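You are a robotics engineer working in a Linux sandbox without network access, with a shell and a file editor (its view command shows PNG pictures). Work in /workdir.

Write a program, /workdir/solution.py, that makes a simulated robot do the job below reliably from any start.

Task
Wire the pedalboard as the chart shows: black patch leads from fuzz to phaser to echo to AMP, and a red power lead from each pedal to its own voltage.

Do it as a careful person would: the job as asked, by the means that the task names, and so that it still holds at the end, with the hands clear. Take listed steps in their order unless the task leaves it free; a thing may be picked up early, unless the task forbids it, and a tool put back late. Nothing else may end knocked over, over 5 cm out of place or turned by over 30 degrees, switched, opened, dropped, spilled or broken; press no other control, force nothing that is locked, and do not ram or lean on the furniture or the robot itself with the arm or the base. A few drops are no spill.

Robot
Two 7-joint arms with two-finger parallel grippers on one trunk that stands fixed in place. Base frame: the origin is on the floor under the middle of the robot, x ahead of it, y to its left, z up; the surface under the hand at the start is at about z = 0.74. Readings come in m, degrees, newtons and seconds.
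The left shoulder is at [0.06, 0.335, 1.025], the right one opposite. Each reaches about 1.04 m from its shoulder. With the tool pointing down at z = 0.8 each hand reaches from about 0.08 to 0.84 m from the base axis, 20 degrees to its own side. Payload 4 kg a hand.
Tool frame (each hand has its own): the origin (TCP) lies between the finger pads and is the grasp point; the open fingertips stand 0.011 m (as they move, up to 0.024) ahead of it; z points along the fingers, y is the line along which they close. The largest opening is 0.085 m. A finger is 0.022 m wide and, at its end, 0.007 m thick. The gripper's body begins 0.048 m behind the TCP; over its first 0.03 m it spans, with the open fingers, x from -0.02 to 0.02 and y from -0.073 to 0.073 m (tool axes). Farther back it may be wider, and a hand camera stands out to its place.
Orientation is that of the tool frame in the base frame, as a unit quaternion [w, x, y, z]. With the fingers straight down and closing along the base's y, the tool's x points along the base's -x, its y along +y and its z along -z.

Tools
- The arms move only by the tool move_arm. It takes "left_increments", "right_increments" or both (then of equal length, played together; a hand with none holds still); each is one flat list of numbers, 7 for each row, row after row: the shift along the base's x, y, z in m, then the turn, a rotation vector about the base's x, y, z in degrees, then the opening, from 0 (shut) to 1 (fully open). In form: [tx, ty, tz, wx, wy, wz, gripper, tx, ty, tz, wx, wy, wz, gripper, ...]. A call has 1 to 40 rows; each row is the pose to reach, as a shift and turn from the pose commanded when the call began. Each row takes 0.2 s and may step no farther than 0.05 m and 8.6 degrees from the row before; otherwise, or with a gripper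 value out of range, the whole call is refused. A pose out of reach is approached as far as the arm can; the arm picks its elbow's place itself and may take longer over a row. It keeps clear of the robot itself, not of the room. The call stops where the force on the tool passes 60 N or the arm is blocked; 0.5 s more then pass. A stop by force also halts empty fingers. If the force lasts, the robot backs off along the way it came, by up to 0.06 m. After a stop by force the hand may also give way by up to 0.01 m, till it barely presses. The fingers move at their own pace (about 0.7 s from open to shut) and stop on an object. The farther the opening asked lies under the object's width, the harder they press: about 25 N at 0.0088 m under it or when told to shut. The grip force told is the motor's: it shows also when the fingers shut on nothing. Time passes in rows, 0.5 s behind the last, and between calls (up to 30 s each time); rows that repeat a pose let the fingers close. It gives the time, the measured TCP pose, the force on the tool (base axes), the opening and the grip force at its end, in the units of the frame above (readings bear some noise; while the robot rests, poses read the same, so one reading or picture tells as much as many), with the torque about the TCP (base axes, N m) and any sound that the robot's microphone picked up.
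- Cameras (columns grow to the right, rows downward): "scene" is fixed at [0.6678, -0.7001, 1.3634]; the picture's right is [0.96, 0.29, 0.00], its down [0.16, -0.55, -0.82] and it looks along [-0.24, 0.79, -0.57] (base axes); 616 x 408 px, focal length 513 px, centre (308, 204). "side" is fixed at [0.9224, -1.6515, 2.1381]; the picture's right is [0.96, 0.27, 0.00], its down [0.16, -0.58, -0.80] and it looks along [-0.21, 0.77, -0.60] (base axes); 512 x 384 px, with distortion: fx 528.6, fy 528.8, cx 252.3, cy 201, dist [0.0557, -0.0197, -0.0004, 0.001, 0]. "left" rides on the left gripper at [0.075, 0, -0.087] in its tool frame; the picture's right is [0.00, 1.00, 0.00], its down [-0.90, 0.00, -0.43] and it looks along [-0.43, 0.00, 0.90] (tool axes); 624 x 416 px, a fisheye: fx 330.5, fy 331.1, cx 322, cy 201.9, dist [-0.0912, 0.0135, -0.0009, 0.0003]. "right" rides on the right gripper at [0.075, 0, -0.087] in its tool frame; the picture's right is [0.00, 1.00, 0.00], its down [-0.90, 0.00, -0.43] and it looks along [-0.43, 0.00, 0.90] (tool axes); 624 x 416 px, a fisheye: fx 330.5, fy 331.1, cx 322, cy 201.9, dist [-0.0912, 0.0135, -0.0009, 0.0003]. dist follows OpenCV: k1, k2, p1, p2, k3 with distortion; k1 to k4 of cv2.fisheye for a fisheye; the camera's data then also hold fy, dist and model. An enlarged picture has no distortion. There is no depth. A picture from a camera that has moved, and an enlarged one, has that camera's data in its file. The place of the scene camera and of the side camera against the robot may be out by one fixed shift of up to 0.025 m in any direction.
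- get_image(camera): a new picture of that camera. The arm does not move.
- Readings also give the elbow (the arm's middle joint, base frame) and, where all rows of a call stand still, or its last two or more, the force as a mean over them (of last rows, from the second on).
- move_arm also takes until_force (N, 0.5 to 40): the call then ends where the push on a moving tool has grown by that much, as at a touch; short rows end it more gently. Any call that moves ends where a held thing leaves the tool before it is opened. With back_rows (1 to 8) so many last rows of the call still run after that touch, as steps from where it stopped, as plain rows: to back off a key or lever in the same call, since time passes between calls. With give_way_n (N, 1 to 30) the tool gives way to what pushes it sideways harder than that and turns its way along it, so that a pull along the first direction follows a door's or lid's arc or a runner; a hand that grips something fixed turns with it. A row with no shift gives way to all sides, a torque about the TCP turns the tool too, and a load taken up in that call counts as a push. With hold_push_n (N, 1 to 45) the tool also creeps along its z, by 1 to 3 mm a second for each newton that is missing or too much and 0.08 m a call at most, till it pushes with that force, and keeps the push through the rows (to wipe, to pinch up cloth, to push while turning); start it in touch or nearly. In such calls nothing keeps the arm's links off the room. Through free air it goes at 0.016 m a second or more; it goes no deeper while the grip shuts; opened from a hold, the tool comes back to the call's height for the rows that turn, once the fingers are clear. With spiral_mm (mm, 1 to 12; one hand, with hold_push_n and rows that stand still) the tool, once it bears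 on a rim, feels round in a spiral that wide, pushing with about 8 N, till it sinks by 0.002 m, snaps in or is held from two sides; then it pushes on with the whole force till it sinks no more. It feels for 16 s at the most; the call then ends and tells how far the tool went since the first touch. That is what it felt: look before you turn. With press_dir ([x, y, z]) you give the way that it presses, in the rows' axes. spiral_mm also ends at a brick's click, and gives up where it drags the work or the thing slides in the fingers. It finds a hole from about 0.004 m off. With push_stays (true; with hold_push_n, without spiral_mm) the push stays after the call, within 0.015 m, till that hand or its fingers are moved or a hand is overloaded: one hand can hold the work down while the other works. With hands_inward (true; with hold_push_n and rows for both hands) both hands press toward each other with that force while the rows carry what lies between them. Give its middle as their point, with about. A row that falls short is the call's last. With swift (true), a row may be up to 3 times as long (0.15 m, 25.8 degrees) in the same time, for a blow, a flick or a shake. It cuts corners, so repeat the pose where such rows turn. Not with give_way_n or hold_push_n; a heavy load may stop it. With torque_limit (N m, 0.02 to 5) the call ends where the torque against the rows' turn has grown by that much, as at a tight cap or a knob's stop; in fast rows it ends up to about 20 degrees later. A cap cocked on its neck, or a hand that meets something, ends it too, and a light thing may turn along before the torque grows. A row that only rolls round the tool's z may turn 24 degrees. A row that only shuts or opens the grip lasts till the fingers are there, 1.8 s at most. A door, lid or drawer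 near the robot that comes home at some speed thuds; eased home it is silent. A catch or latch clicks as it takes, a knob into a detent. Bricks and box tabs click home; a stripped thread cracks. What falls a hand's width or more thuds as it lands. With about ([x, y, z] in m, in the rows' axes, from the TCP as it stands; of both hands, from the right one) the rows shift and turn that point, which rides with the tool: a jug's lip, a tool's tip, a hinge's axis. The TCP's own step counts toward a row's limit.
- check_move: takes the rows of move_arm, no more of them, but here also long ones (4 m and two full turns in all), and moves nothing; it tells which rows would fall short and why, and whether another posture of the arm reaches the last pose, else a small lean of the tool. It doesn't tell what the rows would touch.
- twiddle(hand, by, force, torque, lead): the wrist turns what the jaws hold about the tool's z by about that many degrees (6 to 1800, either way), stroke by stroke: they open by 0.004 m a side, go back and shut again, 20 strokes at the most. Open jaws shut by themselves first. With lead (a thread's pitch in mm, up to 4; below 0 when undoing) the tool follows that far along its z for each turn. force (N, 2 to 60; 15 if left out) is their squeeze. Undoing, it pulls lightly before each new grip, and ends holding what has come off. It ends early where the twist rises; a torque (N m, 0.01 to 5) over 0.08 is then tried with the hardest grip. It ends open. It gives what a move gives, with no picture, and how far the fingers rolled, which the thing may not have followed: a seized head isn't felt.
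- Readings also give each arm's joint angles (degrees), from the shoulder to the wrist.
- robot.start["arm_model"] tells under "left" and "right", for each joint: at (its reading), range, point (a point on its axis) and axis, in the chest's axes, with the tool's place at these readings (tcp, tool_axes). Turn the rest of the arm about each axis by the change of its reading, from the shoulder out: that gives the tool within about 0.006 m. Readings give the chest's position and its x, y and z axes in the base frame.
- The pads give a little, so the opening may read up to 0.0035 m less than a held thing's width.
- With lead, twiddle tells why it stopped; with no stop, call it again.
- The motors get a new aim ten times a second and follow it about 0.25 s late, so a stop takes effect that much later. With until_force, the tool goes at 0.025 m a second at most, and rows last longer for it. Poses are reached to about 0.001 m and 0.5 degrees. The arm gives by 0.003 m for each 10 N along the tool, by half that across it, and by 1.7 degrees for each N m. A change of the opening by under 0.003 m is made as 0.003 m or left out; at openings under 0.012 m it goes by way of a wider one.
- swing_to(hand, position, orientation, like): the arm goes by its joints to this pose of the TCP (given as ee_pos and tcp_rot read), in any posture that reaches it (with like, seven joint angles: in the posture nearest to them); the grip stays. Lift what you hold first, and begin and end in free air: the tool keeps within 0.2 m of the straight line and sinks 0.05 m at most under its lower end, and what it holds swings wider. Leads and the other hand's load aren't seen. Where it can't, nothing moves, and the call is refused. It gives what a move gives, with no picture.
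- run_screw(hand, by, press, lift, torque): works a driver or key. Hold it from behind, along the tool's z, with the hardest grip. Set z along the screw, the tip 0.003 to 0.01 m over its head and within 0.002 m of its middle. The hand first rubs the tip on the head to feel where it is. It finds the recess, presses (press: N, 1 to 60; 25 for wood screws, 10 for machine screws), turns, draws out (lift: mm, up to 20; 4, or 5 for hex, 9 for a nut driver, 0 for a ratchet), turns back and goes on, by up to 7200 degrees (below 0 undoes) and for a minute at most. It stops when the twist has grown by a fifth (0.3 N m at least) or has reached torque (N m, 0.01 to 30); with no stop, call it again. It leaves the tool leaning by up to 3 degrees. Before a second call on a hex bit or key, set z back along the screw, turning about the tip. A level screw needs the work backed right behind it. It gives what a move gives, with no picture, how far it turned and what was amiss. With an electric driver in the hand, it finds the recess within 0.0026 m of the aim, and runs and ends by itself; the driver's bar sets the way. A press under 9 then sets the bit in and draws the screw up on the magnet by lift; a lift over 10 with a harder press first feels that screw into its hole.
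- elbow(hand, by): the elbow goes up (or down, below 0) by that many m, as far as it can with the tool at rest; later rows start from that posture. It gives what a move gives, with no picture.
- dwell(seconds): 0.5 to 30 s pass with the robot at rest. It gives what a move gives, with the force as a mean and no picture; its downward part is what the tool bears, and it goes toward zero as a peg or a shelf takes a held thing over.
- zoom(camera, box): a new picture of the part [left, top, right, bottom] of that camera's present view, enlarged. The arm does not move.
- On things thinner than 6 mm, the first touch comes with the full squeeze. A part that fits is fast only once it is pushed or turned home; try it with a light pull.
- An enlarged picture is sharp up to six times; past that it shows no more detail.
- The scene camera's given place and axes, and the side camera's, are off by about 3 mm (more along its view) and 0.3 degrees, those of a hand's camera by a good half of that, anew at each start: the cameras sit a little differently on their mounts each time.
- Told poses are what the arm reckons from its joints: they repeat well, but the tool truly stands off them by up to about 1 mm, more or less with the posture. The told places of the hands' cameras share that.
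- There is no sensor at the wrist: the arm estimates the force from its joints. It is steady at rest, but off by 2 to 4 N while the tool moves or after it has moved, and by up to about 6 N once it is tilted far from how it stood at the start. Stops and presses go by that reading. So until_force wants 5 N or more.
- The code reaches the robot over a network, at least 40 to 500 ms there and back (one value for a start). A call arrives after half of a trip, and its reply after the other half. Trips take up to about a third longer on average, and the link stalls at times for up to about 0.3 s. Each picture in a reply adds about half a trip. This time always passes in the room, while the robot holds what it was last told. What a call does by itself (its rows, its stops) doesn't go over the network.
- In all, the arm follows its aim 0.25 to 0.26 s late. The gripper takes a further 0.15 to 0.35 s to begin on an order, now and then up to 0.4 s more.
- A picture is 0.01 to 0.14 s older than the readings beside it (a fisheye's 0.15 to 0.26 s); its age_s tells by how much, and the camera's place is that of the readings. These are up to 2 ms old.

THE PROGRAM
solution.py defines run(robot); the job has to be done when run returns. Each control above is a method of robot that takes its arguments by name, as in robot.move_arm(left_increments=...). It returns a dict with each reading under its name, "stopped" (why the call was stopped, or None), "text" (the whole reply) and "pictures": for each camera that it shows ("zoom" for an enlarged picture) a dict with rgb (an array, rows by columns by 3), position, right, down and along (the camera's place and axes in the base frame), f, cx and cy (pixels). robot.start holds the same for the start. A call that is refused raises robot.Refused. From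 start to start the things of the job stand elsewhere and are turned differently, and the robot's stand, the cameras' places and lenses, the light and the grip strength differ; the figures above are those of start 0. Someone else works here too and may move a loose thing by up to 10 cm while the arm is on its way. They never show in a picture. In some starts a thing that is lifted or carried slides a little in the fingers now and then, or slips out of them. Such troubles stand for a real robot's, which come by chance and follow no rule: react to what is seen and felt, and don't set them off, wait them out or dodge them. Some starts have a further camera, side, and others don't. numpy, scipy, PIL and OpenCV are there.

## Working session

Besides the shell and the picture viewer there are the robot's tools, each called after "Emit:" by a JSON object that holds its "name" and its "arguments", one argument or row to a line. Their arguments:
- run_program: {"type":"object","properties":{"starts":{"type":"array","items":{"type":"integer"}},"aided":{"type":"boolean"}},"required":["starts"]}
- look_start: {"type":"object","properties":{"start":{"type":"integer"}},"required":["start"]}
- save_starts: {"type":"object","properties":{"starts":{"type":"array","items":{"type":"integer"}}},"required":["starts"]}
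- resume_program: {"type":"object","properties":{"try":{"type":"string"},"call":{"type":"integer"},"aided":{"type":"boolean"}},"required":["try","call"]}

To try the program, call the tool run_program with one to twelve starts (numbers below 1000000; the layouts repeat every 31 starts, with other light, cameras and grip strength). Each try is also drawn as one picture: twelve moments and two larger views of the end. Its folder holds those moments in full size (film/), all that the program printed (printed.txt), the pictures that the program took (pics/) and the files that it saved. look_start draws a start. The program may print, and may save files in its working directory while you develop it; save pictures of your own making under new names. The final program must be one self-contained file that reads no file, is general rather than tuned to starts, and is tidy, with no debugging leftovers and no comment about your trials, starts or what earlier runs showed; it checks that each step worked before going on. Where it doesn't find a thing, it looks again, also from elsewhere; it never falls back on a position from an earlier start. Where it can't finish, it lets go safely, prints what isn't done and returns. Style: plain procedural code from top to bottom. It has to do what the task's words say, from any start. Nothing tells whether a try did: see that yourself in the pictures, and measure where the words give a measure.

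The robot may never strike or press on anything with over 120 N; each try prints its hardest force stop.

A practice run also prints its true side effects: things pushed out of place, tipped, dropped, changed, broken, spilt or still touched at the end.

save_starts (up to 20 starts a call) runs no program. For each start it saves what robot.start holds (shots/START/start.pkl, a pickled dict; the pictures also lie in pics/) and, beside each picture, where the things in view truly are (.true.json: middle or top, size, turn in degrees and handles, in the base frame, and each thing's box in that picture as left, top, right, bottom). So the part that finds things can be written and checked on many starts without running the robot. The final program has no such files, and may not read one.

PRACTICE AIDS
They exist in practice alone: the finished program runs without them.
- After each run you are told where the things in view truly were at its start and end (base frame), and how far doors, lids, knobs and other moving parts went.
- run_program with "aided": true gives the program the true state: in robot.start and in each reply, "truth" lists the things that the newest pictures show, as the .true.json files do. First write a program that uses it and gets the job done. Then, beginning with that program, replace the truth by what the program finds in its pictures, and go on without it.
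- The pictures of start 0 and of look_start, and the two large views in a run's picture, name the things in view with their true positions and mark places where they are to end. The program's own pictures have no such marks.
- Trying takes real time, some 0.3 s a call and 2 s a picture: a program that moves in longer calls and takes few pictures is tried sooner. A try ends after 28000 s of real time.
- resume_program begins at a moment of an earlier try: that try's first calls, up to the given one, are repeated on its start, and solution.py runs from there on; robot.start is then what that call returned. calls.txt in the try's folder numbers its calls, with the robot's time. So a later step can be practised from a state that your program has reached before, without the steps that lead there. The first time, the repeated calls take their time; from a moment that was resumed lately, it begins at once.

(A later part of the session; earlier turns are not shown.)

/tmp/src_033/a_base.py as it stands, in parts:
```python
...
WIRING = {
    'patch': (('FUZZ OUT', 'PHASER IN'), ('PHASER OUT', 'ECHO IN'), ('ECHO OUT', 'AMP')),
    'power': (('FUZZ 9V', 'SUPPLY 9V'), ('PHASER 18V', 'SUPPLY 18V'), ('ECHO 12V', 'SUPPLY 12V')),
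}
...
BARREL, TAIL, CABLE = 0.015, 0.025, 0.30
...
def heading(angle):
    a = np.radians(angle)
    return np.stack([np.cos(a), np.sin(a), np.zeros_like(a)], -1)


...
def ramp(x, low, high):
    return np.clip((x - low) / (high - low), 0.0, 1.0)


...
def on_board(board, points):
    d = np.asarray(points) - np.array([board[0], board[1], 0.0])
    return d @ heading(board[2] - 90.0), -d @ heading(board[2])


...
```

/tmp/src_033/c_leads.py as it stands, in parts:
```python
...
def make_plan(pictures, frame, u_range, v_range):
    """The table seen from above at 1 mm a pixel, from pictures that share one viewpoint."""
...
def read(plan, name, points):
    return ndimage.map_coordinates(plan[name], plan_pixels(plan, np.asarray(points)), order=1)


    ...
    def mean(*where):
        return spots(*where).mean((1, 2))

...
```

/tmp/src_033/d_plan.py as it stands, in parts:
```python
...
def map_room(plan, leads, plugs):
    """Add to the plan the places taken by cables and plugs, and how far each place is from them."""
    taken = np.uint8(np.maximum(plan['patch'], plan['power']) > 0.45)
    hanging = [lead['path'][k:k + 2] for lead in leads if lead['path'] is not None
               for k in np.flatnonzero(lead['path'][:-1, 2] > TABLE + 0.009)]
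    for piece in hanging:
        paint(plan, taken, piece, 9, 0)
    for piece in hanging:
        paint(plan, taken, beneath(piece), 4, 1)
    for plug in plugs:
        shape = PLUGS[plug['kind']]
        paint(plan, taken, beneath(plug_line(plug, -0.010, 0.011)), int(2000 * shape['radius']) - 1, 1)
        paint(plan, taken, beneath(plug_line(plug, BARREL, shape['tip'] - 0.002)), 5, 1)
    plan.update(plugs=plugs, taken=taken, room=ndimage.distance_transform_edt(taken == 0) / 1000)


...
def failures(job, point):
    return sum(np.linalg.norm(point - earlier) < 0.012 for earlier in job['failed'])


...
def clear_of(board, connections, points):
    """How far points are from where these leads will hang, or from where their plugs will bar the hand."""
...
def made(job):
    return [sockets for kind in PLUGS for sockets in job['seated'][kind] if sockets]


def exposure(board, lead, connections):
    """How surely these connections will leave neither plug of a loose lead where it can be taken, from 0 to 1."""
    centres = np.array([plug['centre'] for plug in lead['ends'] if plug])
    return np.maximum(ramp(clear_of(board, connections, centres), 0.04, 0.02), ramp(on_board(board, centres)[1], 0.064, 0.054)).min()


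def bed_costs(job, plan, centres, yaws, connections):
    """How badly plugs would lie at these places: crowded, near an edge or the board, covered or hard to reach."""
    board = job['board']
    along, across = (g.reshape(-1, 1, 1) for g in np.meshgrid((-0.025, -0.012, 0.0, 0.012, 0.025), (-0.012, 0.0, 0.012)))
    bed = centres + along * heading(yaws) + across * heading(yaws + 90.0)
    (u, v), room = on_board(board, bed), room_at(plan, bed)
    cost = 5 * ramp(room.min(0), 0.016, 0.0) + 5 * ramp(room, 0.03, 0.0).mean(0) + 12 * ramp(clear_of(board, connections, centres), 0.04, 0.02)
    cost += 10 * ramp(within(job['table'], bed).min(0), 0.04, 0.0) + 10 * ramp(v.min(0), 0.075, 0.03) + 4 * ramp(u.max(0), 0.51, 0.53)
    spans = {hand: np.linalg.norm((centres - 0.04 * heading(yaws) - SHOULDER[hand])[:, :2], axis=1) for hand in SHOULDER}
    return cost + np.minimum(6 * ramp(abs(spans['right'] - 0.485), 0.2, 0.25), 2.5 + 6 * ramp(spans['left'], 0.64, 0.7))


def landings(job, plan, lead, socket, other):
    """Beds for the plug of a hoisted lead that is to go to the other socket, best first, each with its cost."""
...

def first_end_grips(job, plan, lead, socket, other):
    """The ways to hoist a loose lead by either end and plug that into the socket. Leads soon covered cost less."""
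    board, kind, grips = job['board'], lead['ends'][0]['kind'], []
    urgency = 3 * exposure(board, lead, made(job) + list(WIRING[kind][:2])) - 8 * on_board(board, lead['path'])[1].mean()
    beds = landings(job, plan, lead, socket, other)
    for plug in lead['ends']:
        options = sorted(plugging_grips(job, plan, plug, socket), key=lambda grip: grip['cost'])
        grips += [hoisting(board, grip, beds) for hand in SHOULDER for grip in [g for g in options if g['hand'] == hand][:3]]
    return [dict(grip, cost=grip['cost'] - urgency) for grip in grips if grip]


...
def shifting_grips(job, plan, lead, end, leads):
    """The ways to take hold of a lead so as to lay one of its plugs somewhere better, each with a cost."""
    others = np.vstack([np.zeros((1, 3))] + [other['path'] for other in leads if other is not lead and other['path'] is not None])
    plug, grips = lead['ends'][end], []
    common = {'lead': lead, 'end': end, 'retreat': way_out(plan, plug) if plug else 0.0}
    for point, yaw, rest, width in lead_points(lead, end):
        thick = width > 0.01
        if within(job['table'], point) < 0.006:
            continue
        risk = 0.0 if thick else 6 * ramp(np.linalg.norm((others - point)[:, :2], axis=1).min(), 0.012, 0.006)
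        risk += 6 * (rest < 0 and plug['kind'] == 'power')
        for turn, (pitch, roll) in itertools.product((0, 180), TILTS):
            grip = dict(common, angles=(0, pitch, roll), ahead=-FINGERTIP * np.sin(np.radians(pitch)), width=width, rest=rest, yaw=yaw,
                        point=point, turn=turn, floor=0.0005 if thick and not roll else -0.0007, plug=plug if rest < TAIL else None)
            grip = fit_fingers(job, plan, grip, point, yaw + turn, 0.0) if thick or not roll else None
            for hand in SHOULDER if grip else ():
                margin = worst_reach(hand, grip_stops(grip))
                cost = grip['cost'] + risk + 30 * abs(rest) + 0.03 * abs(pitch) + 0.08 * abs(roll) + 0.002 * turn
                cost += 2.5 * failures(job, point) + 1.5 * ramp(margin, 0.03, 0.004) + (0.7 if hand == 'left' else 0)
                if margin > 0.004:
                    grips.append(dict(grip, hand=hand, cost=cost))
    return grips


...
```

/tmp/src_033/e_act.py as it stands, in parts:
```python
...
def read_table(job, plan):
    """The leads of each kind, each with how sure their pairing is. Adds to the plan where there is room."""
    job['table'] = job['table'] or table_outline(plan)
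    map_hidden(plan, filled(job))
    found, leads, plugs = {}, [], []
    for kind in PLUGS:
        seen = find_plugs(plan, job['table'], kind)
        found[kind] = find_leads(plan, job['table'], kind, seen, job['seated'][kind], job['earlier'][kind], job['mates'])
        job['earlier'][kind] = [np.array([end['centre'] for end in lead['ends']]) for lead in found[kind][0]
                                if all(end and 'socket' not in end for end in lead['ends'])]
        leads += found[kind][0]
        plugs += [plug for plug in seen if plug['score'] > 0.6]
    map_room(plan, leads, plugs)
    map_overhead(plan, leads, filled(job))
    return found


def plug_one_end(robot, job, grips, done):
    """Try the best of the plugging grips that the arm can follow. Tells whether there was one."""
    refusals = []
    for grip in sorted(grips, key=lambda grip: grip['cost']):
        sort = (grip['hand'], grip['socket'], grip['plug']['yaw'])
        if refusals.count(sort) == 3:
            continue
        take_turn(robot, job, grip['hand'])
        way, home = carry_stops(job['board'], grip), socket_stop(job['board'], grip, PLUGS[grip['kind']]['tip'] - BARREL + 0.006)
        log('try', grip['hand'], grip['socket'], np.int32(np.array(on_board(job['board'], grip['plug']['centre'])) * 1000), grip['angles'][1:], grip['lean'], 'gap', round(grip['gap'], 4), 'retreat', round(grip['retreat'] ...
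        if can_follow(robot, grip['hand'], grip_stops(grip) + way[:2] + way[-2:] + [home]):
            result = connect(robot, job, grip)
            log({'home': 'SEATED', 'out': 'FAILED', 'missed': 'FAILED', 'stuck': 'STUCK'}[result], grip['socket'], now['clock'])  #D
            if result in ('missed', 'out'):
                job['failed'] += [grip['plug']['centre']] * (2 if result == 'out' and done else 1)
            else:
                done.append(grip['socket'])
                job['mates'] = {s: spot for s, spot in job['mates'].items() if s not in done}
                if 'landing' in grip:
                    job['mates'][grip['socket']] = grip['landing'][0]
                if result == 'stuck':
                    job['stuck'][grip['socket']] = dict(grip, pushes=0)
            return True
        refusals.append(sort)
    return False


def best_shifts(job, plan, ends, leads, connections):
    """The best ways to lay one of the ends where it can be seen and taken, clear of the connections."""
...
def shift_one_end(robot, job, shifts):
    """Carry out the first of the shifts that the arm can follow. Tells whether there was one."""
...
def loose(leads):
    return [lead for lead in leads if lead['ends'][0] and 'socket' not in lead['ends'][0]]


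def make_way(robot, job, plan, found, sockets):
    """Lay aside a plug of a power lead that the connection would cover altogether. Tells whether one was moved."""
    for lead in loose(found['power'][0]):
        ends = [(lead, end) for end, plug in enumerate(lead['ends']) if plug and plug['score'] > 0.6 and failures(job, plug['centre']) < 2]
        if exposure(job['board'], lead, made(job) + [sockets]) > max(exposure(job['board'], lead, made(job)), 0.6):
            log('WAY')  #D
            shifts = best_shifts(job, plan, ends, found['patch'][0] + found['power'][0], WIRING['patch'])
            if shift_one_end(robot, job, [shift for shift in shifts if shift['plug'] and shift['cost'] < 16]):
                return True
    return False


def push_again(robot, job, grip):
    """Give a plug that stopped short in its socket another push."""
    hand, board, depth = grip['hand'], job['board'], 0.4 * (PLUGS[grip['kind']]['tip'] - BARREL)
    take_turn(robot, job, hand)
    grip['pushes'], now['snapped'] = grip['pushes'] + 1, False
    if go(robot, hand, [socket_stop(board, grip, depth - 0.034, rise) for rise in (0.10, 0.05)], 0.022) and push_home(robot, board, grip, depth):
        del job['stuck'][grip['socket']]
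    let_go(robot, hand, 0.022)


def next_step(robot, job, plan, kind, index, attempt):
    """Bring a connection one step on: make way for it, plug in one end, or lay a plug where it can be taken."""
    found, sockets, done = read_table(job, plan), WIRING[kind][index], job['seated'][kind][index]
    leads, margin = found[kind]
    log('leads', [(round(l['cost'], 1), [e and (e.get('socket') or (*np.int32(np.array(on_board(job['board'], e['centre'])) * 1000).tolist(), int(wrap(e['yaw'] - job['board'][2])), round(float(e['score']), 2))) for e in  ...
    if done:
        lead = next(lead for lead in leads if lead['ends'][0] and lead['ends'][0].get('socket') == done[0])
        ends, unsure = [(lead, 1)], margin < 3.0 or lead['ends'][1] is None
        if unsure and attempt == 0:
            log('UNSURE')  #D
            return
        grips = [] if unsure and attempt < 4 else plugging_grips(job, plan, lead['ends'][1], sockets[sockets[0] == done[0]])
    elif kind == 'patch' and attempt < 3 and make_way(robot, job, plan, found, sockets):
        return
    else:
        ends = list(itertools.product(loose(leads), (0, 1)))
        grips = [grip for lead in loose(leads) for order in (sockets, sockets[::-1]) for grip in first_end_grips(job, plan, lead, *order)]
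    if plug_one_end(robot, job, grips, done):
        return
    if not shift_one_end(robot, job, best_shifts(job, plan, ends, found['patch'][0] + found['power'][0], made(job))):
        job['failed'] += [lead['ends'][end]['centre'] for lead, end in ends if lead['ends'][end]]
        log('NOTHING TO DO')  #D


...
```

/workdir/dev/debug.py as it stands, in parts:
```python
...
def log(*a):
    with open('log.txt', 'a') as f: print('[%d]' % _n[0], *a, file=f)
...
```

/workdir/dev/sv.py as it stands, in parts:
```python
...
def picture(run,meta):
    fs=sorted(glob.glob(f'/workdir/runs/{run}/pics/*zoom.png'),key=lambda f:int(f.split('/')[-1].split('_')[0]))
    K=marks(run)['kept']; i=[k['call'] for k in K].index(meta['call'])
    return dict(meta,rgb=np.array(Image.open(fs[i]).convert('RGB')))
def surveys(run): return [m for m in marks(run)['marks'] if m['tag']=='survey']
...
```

View /tmp/a.png

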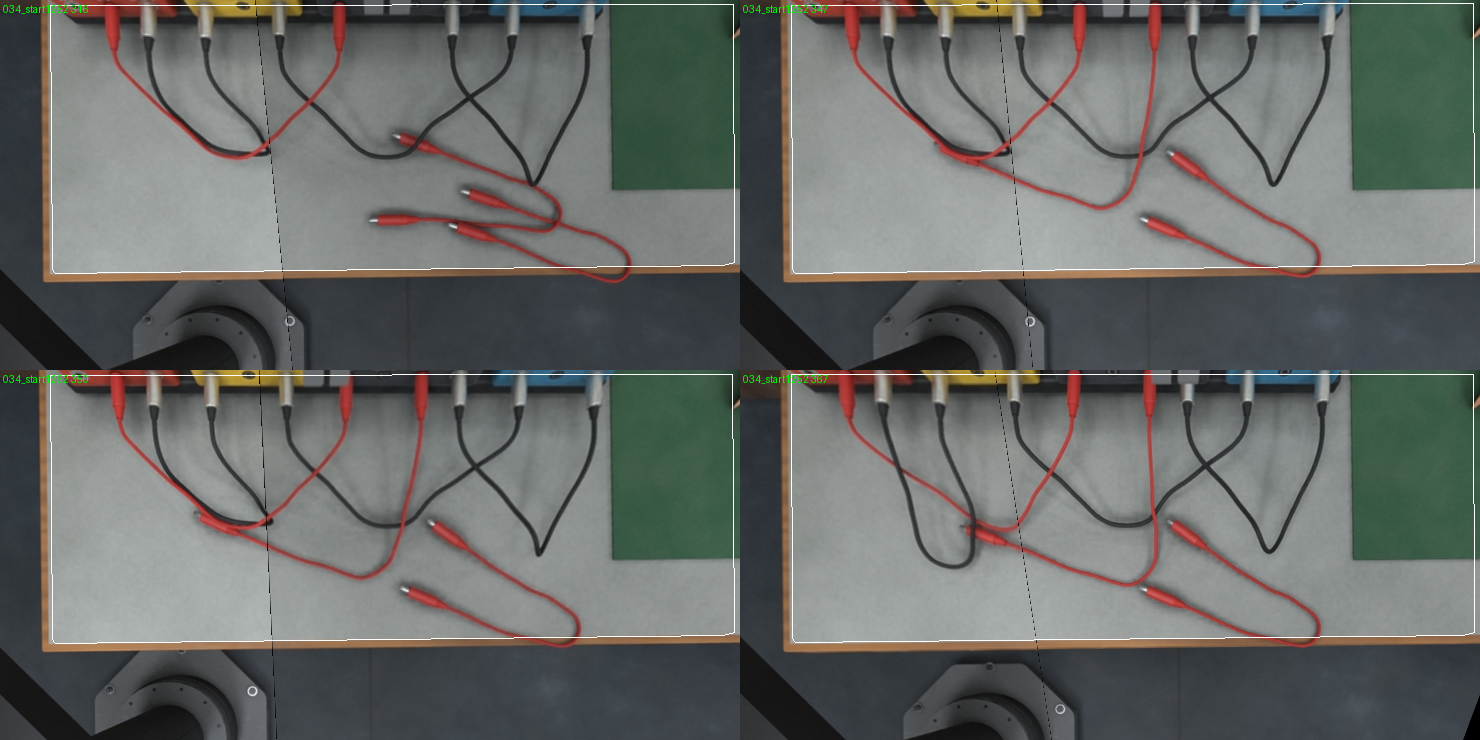

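```bash
cd /workdir; cp -r src /tmp/src_034; python3 - <<'EOF'
import re
p='src/d_plan.py'; s=open(p).read()
old=s[s.index("def exposure("):s.index("def bed_costs(")]
new='''def exposure(board, lead, connections):
    """How surely these connections will leave neither plug of a loose lead where it can be taken, from 0 to 1."""
    centres, fronts = (np.array([plug['centre'] + ahead * heading(plug['yaw']) for plug in lead['ends'] if plug])
                       for ahead in (0.0, 0.022))
    return np.max([ramp(clear_of(board, connections, centres), 0.04, 0.02), ramp(clear_of(board, connections, fronts), 0.03, 0.012),
                   ramp(on_board(board, centres)[1], 0.064, 0.054)], axis=0).min()


'''
s=s.replace(old,new)
s=s.replace("""    return [dict(grip, cost=grip['cost'] - urgency) for grip in grips if grip]""","""    return [dict(grip, lead=lead, cost=grip['cost'] - urgency) for grip in grips if grip]""")
s=s.replace("""        risk += 6 * (rest < 0 and plug['kind'] == 'power')
""","""        risk += 6 * (rest < 0 and plug['kind'] == 'power') + 100 * common['retreat'] * (rest < TAIL)
""")
open(p,'w').write(s)
p='src/e_act.py'; s=open(p).read()
old=s[s.index("def make_way("):s.index("def push_again(")]
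new='''def make_way(robot, job, plan, found, sockets, chosen):
    """Lay aside a plug of another power lead that the connection would cover altogether. Tells whether one was moved."""
    board, loops = job['board'], [*WIRING['patch'], sockets, *made(job)]
    for lead in loose(found['power'][0]):
        if lead is not chosen and exposure(board, lead, made(job) + [sockets]) > max(exposure(board, lead, made(job)), 0.6):
            log('WAY')  #D
            ends = [(lead, end) for end, plug in enumerate(lead['ends'])
                    if plug and plug['score'] > 0.6 and failures(job, plug['centre']) < 2]
            shifts = best_shifts(job, plan, ends, found['patch'][0] + found['power'][0], loops)
            if shift_one_end(robot, job, [shift for shift in shifts if shift['plug'] and shift['cost'] < 16]):
                return True
    return False


'''
s=s.replace(old,new)
old=s[s.index("    elif kind == 'patch' and attempt < 3 and make_way"):s.index("    if plug_one_end(robot, job, grips, done):")]
new='''    else:
        ends = list(itertools.product(loose(leads), (0, 1)))
        grips = [grip for lead in loose(leads) for order in (sockets, sockets[::-1]) for grip in first_end_grips(job, plan, lead, *order)]
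    grips = sorted((grip for grip in grips if grip['retreat'] < 0.025 or attempt > 3), key=lambda grip: grip['cost'])
    if not done and attempt < 3 and make_way(robot, job, plan, found, sockets, grips[0]['lead'] if grips else None):
        return
'''
s=s.replace(old,new)
s=s.replace('''    """Try the best of the plugging grips that the arm can follow. Tells whether there was one."""
    refusals = []
    for grip in sorted(grips, key=lambda grip: grip['cost']):''','''    """Try the first of the plugging grips that the arm can follow. Tells whether there was one."""
    refusals = []
    for grip in grips:''')
open(p,'w').write(s)
EOF
dev/build.sh; cd dev; cat > costs.py <<'EOF'
from ds import *
S=lib(); S.log=lambda *a:None
run=sys.argv[1]; m=min(surveys(run),key=lambda m:abs(m['call']-int(sys.argv[2]))); P=[picture(run,p) for p in m['pics']]; b=m['board']
plan=S.make_plan(P,b,(-0.1,0.64),(-0.03,0.34)); job=dict(board=b,table=m['table'],failed=[],seated=m['seated'],earlier=m['earlier'],stuck={},mates=m.get('mates',{}))
k,i=[(k,i) for k in S.WIRING for i in range(3) if len(m['seated'][k][i])<2][0]
found=S.read_table(job,plan); so=S.WIRING[k][i]
for lead in S.loose(found[k][0]):
    g=[g for o in (so,so[::-1]) for g in S.first_end_grips(job,plan,lead,*o)]
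    print([e and np.int32(np.array(S.on_board(b,e['centre']))*1000).tolist() for e in lead['ends']], sorted((round(x['cost'],1),x['hand'],x['socket']) for x in g)[:3])
EOF
python3 costs.py 034_start1253 12; python3 dry.py 034_start1260 85 168 261 034_start1252 350:1 034_start1257 86 237
```

```text
1514 solution.py
[[190, 199], [187, 234]] [(np.float64(1.8), 'right', 'FUZZ OUT'), (np.float64(1.8), 'right', 'FUZZ OUT'), (np.float64(2.0), 'right', 'FUZZ OUT')]
[[212, 103], [213, 138]] [(np.float64(0.0), 'right', 'FUZZ OUT'), (np.float64(0.0), 'right', 'FUZZ OUT'), (np.float64(0.2), 'right', 'FUZZ OUT')]
[[89, 135], [87, 166]] [(np.float64(1.7), 'right', 'FUZZ OUT'), (np.float64(1.9), 'right', 'FUZZ OUT'), (np.float64(2.1), 'right', 'FUZZ OUT')]
034_start1260 85 patch 1
   WAY
   SHIFT right [243  71] [158.   0.   0.] 0.004 to [276 171] 113 1.8
   8.4 s
034_start1260 168 patch 2
   WAY
   SHIFT right [390 177] [132.   0.   0.] 0.004 to [324 205] 87 1.3
   6.6 s
034_start1260 261 power 0
   try right FUZZ 9V [310  81] (8, 0) 0 gap 0.022 retreat 0.0 -2.0 (array([170, 169], dtype=int32), -75, 0.0)
   5.5 s
034_start1252 350 power 1
   SHIFT right [167 145] [108.   0.   0.] 0.060000000000000005 to [329 169] 77 10.3
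   4.2 s
034_start1257 86 patch 1
   WAY
   SHIFT right [263  86] [140.   0.   0.] 0.004 to [264 170] 96 1.9
   8.9 s
034_start1257 237 power 0
   try right FUZZ 9V [256  52] (8, -5) 0 gap 0.022 retreat 0.0 -0.5 (array([160, 189], dtype=int32), -90, 0.0)
   6.7 s
```

View /tmp/a.png

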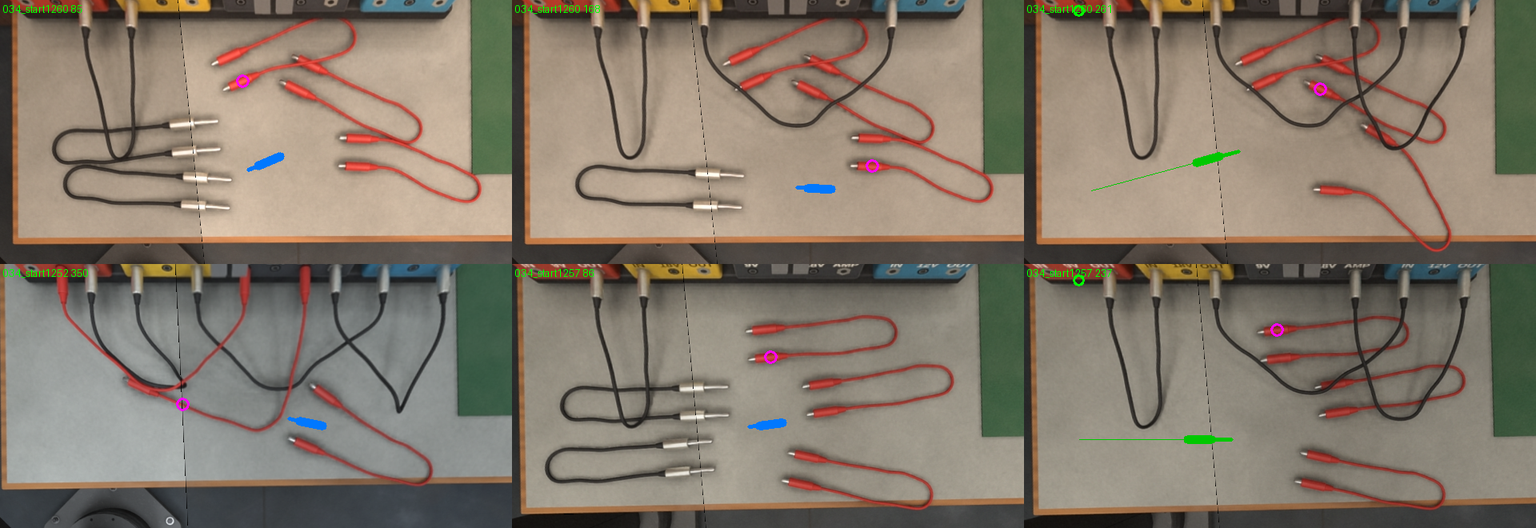

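```bash
cd /workdir; python3 - <<'EOF'
p='src/e_act.py'; s=open(p).read()
s=s.replace("""        if lead is not chosen and exposure(board, lead, made(job) + [sockets]) > max(exposure(board, lead, made(job)), 0.6):""","""        if lead is not chosen and exposure(job['board'], lead, made(job) + [sockets]) > 0.6:""")
s=s.replace("""    board, loops = job['board'], [*WIRING['patch'], sockets, *made(job)]
""","")
s=s.replace("""found['patch'][0] + found['power'][0], loops)""","""found['patch'][0] + found['power'][0], [*WIRING['patch'], *made(job), sockets])""")
open(p,'w').write(s)
p='src/d_plan.py'; s=open(p).read()
old=s[s.index("def first_end_grips("):s.index("    beds = landings(job, plan, lead, socket, other)")]
new='''def burdened(plan, lead):
    """Whether a plug of another lead lies across this lead's cable, and might be lifted with it."""
    return any(np.linalg.norm(lead['path'] - plug['centre'], axis=1).min() < 0.015
               for plug in plan['plugs'] if not any(plug is end for end in lead['ends']))


def first_end_grips(job, plan, lead, socket, other):
    """The ways to hoist a loose lead by either end and plug that into the socket. Leads soon covered cost less."""
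    board, kind, grips = job['board'], lead['ends'][0]['kind'], []
    urgency = 3 * exposure(board, lead, made(job) + list(WIRING[kind][:2])) - 8 * on_board(board, lead['path'])[1].mean()
    urgency -= 2.5 * burdened(plan, lead)
'''
s=s.replace(old,new)
s=s.replace("""    plan.update(plugs=plugs, taken=taken,""","""    plan.update(plugs=plugs, taken=taken,""")
open(p,'w').write(s)
EOF
dev/build.sh; cd dev;  python3 costs.py 034_start1253 12; python3 costs.py 034_start1253 308;  python3 dry.py 034_start1260 261 313 034_start1258 186
```

```text
1520 solution.py
[[190, 199], [187, 234]] [(np.float64(1.8), 'right', 'FUZZ OUT'), (np.float64(1.8), 'right', 'FUZZ OUT'), (np.float64(2.0), 'right', 'FUZZ OUT')]
[[212, 103], [213, 138]] [(np.float64(0.0), 'right', 'FUZZ OUT'), (np.float64(0.0), 'right', 'FUZZ OUT'), (np.float64(0.2), 'right', 'FUZZ OUT')]
[[89, 135], [87, 166]] [(np.float64(1.7), 'right', 'FUZZ OUT'), (np.float64(1.9), 'right', 'FUZZ OUT'), (np.float64(2.1), 'right', 'FUZZ OUT')]
[[298, 178], [297, 213]] [(np.float64(4.2), 'right', 'PHASER 18V'), (np.float64(4.2), 'right', 'PHASER 18V'), (np.float64(4.2), 'right', 'SUPPLY 18V')]
[[402, 218], [402, 253]] [(np.float64(2.1), 'right', 'SUPPLY 18V'), (np.float64(2.3), 'right', 'SUPPLY 18V'), (np.float64(2.6), 'right', 'SUPPLY 18V')]
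034_start1260 261 power 0
   WAY
   SHIFT right [243  71] [159.   0.   0.] 0.004 to [216 147] 114 4.8
   7.1 s
034_start1260 313 power 1
   WAY
   try right PHASER 18V [325 207] (8, 0) 0 gap 0.022 retreat 0.0 1.9 (array([340, 179], dtype=int32), -90, 0.0)
   5.3 s
034_start1258 186 patch 2
   WAY
   SHIFT right [245  55] [25.  0.  0.] 0.012 to [304  84] 81 4.6
   7.0 s
```

```bash
cd /workdir; python3 - <<'EOF'
p='src/e_act.py'; s=open(p).read()
s=s.replace("""        plugs += [plug for plug in seen if plug['score'] > 0.6]
""","""        plugs += [plug for plug in seen if plug['score'] > 0.6 or any(is_end(plug, lead) for lead in leads)]
""")
open(p,'w').write(s)
p='src/d_plan.py'; s=open(p).read()
s=s.replace('''def burdened(plan, lead):
    """Whether a plug of another lead lies across this lead's cable, and might be lifted with it."""
    return any(np.linalg.norm(lead['path'] - plug['centre'], axis=1).min() < 0.015
               for plug in plan['plugs'] if not any(plug is end for end in lead['ends']))
''','''def is_end(plug, lead):
    return any(plug is end for end in lead['ends'])


def burdened(plan, lead):
    """Whether a plug of another lead lies across this lead's cable, and might be lifted with it."""
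    return any(np.linalg.norm(lead['path'] - plug['centre'], axis=1).min() < 0.015 for plug in plan['plugs'] if not is_end(plug, lead))
''')
open(p,'w').write(s)
EOF
dev/build.sh; cd dev;  python3 costs.py 034_start1253 12; python3 -c "
for l in (0,1,3,21,24,25,26,28,29,30,20,13): print(2015+l, (2015+l)%31, end='; ')"
```

```text
1523 solution.py
[[190, 199], [187, 234]] [(np.float64(1.8), 'right', 'FUZZ OUT'), (np.float64(1.8), 'right', 'FUZZ OUT'), (np.float64(2.0), 'right', 'FUZZ OUT')]
[[212, 103], [213, 138]] [(np.float64(2.5), 'right', 'FUZZ OUT'), (np.float64(2.5), 'right', 'FUZZ OUT'), (np.float64(2.7), 'right', 'FUZZ OUT')]
[[89, 135], [87, 166]] [(np.float64(1.7), 'right', 'FUZZ OUT'), (np.float64(1.9), 'right', 'FUZZ OUT'), (np.float64(2.1), 'right', 'FUZZ OUT')]
2015 0; 2016 1; 2018 3; 2036 21; 2039 24; 2040 25; 2041 26; 2043 28; 2044 29; 2045 30; 2035 20; 2028 13; 
```

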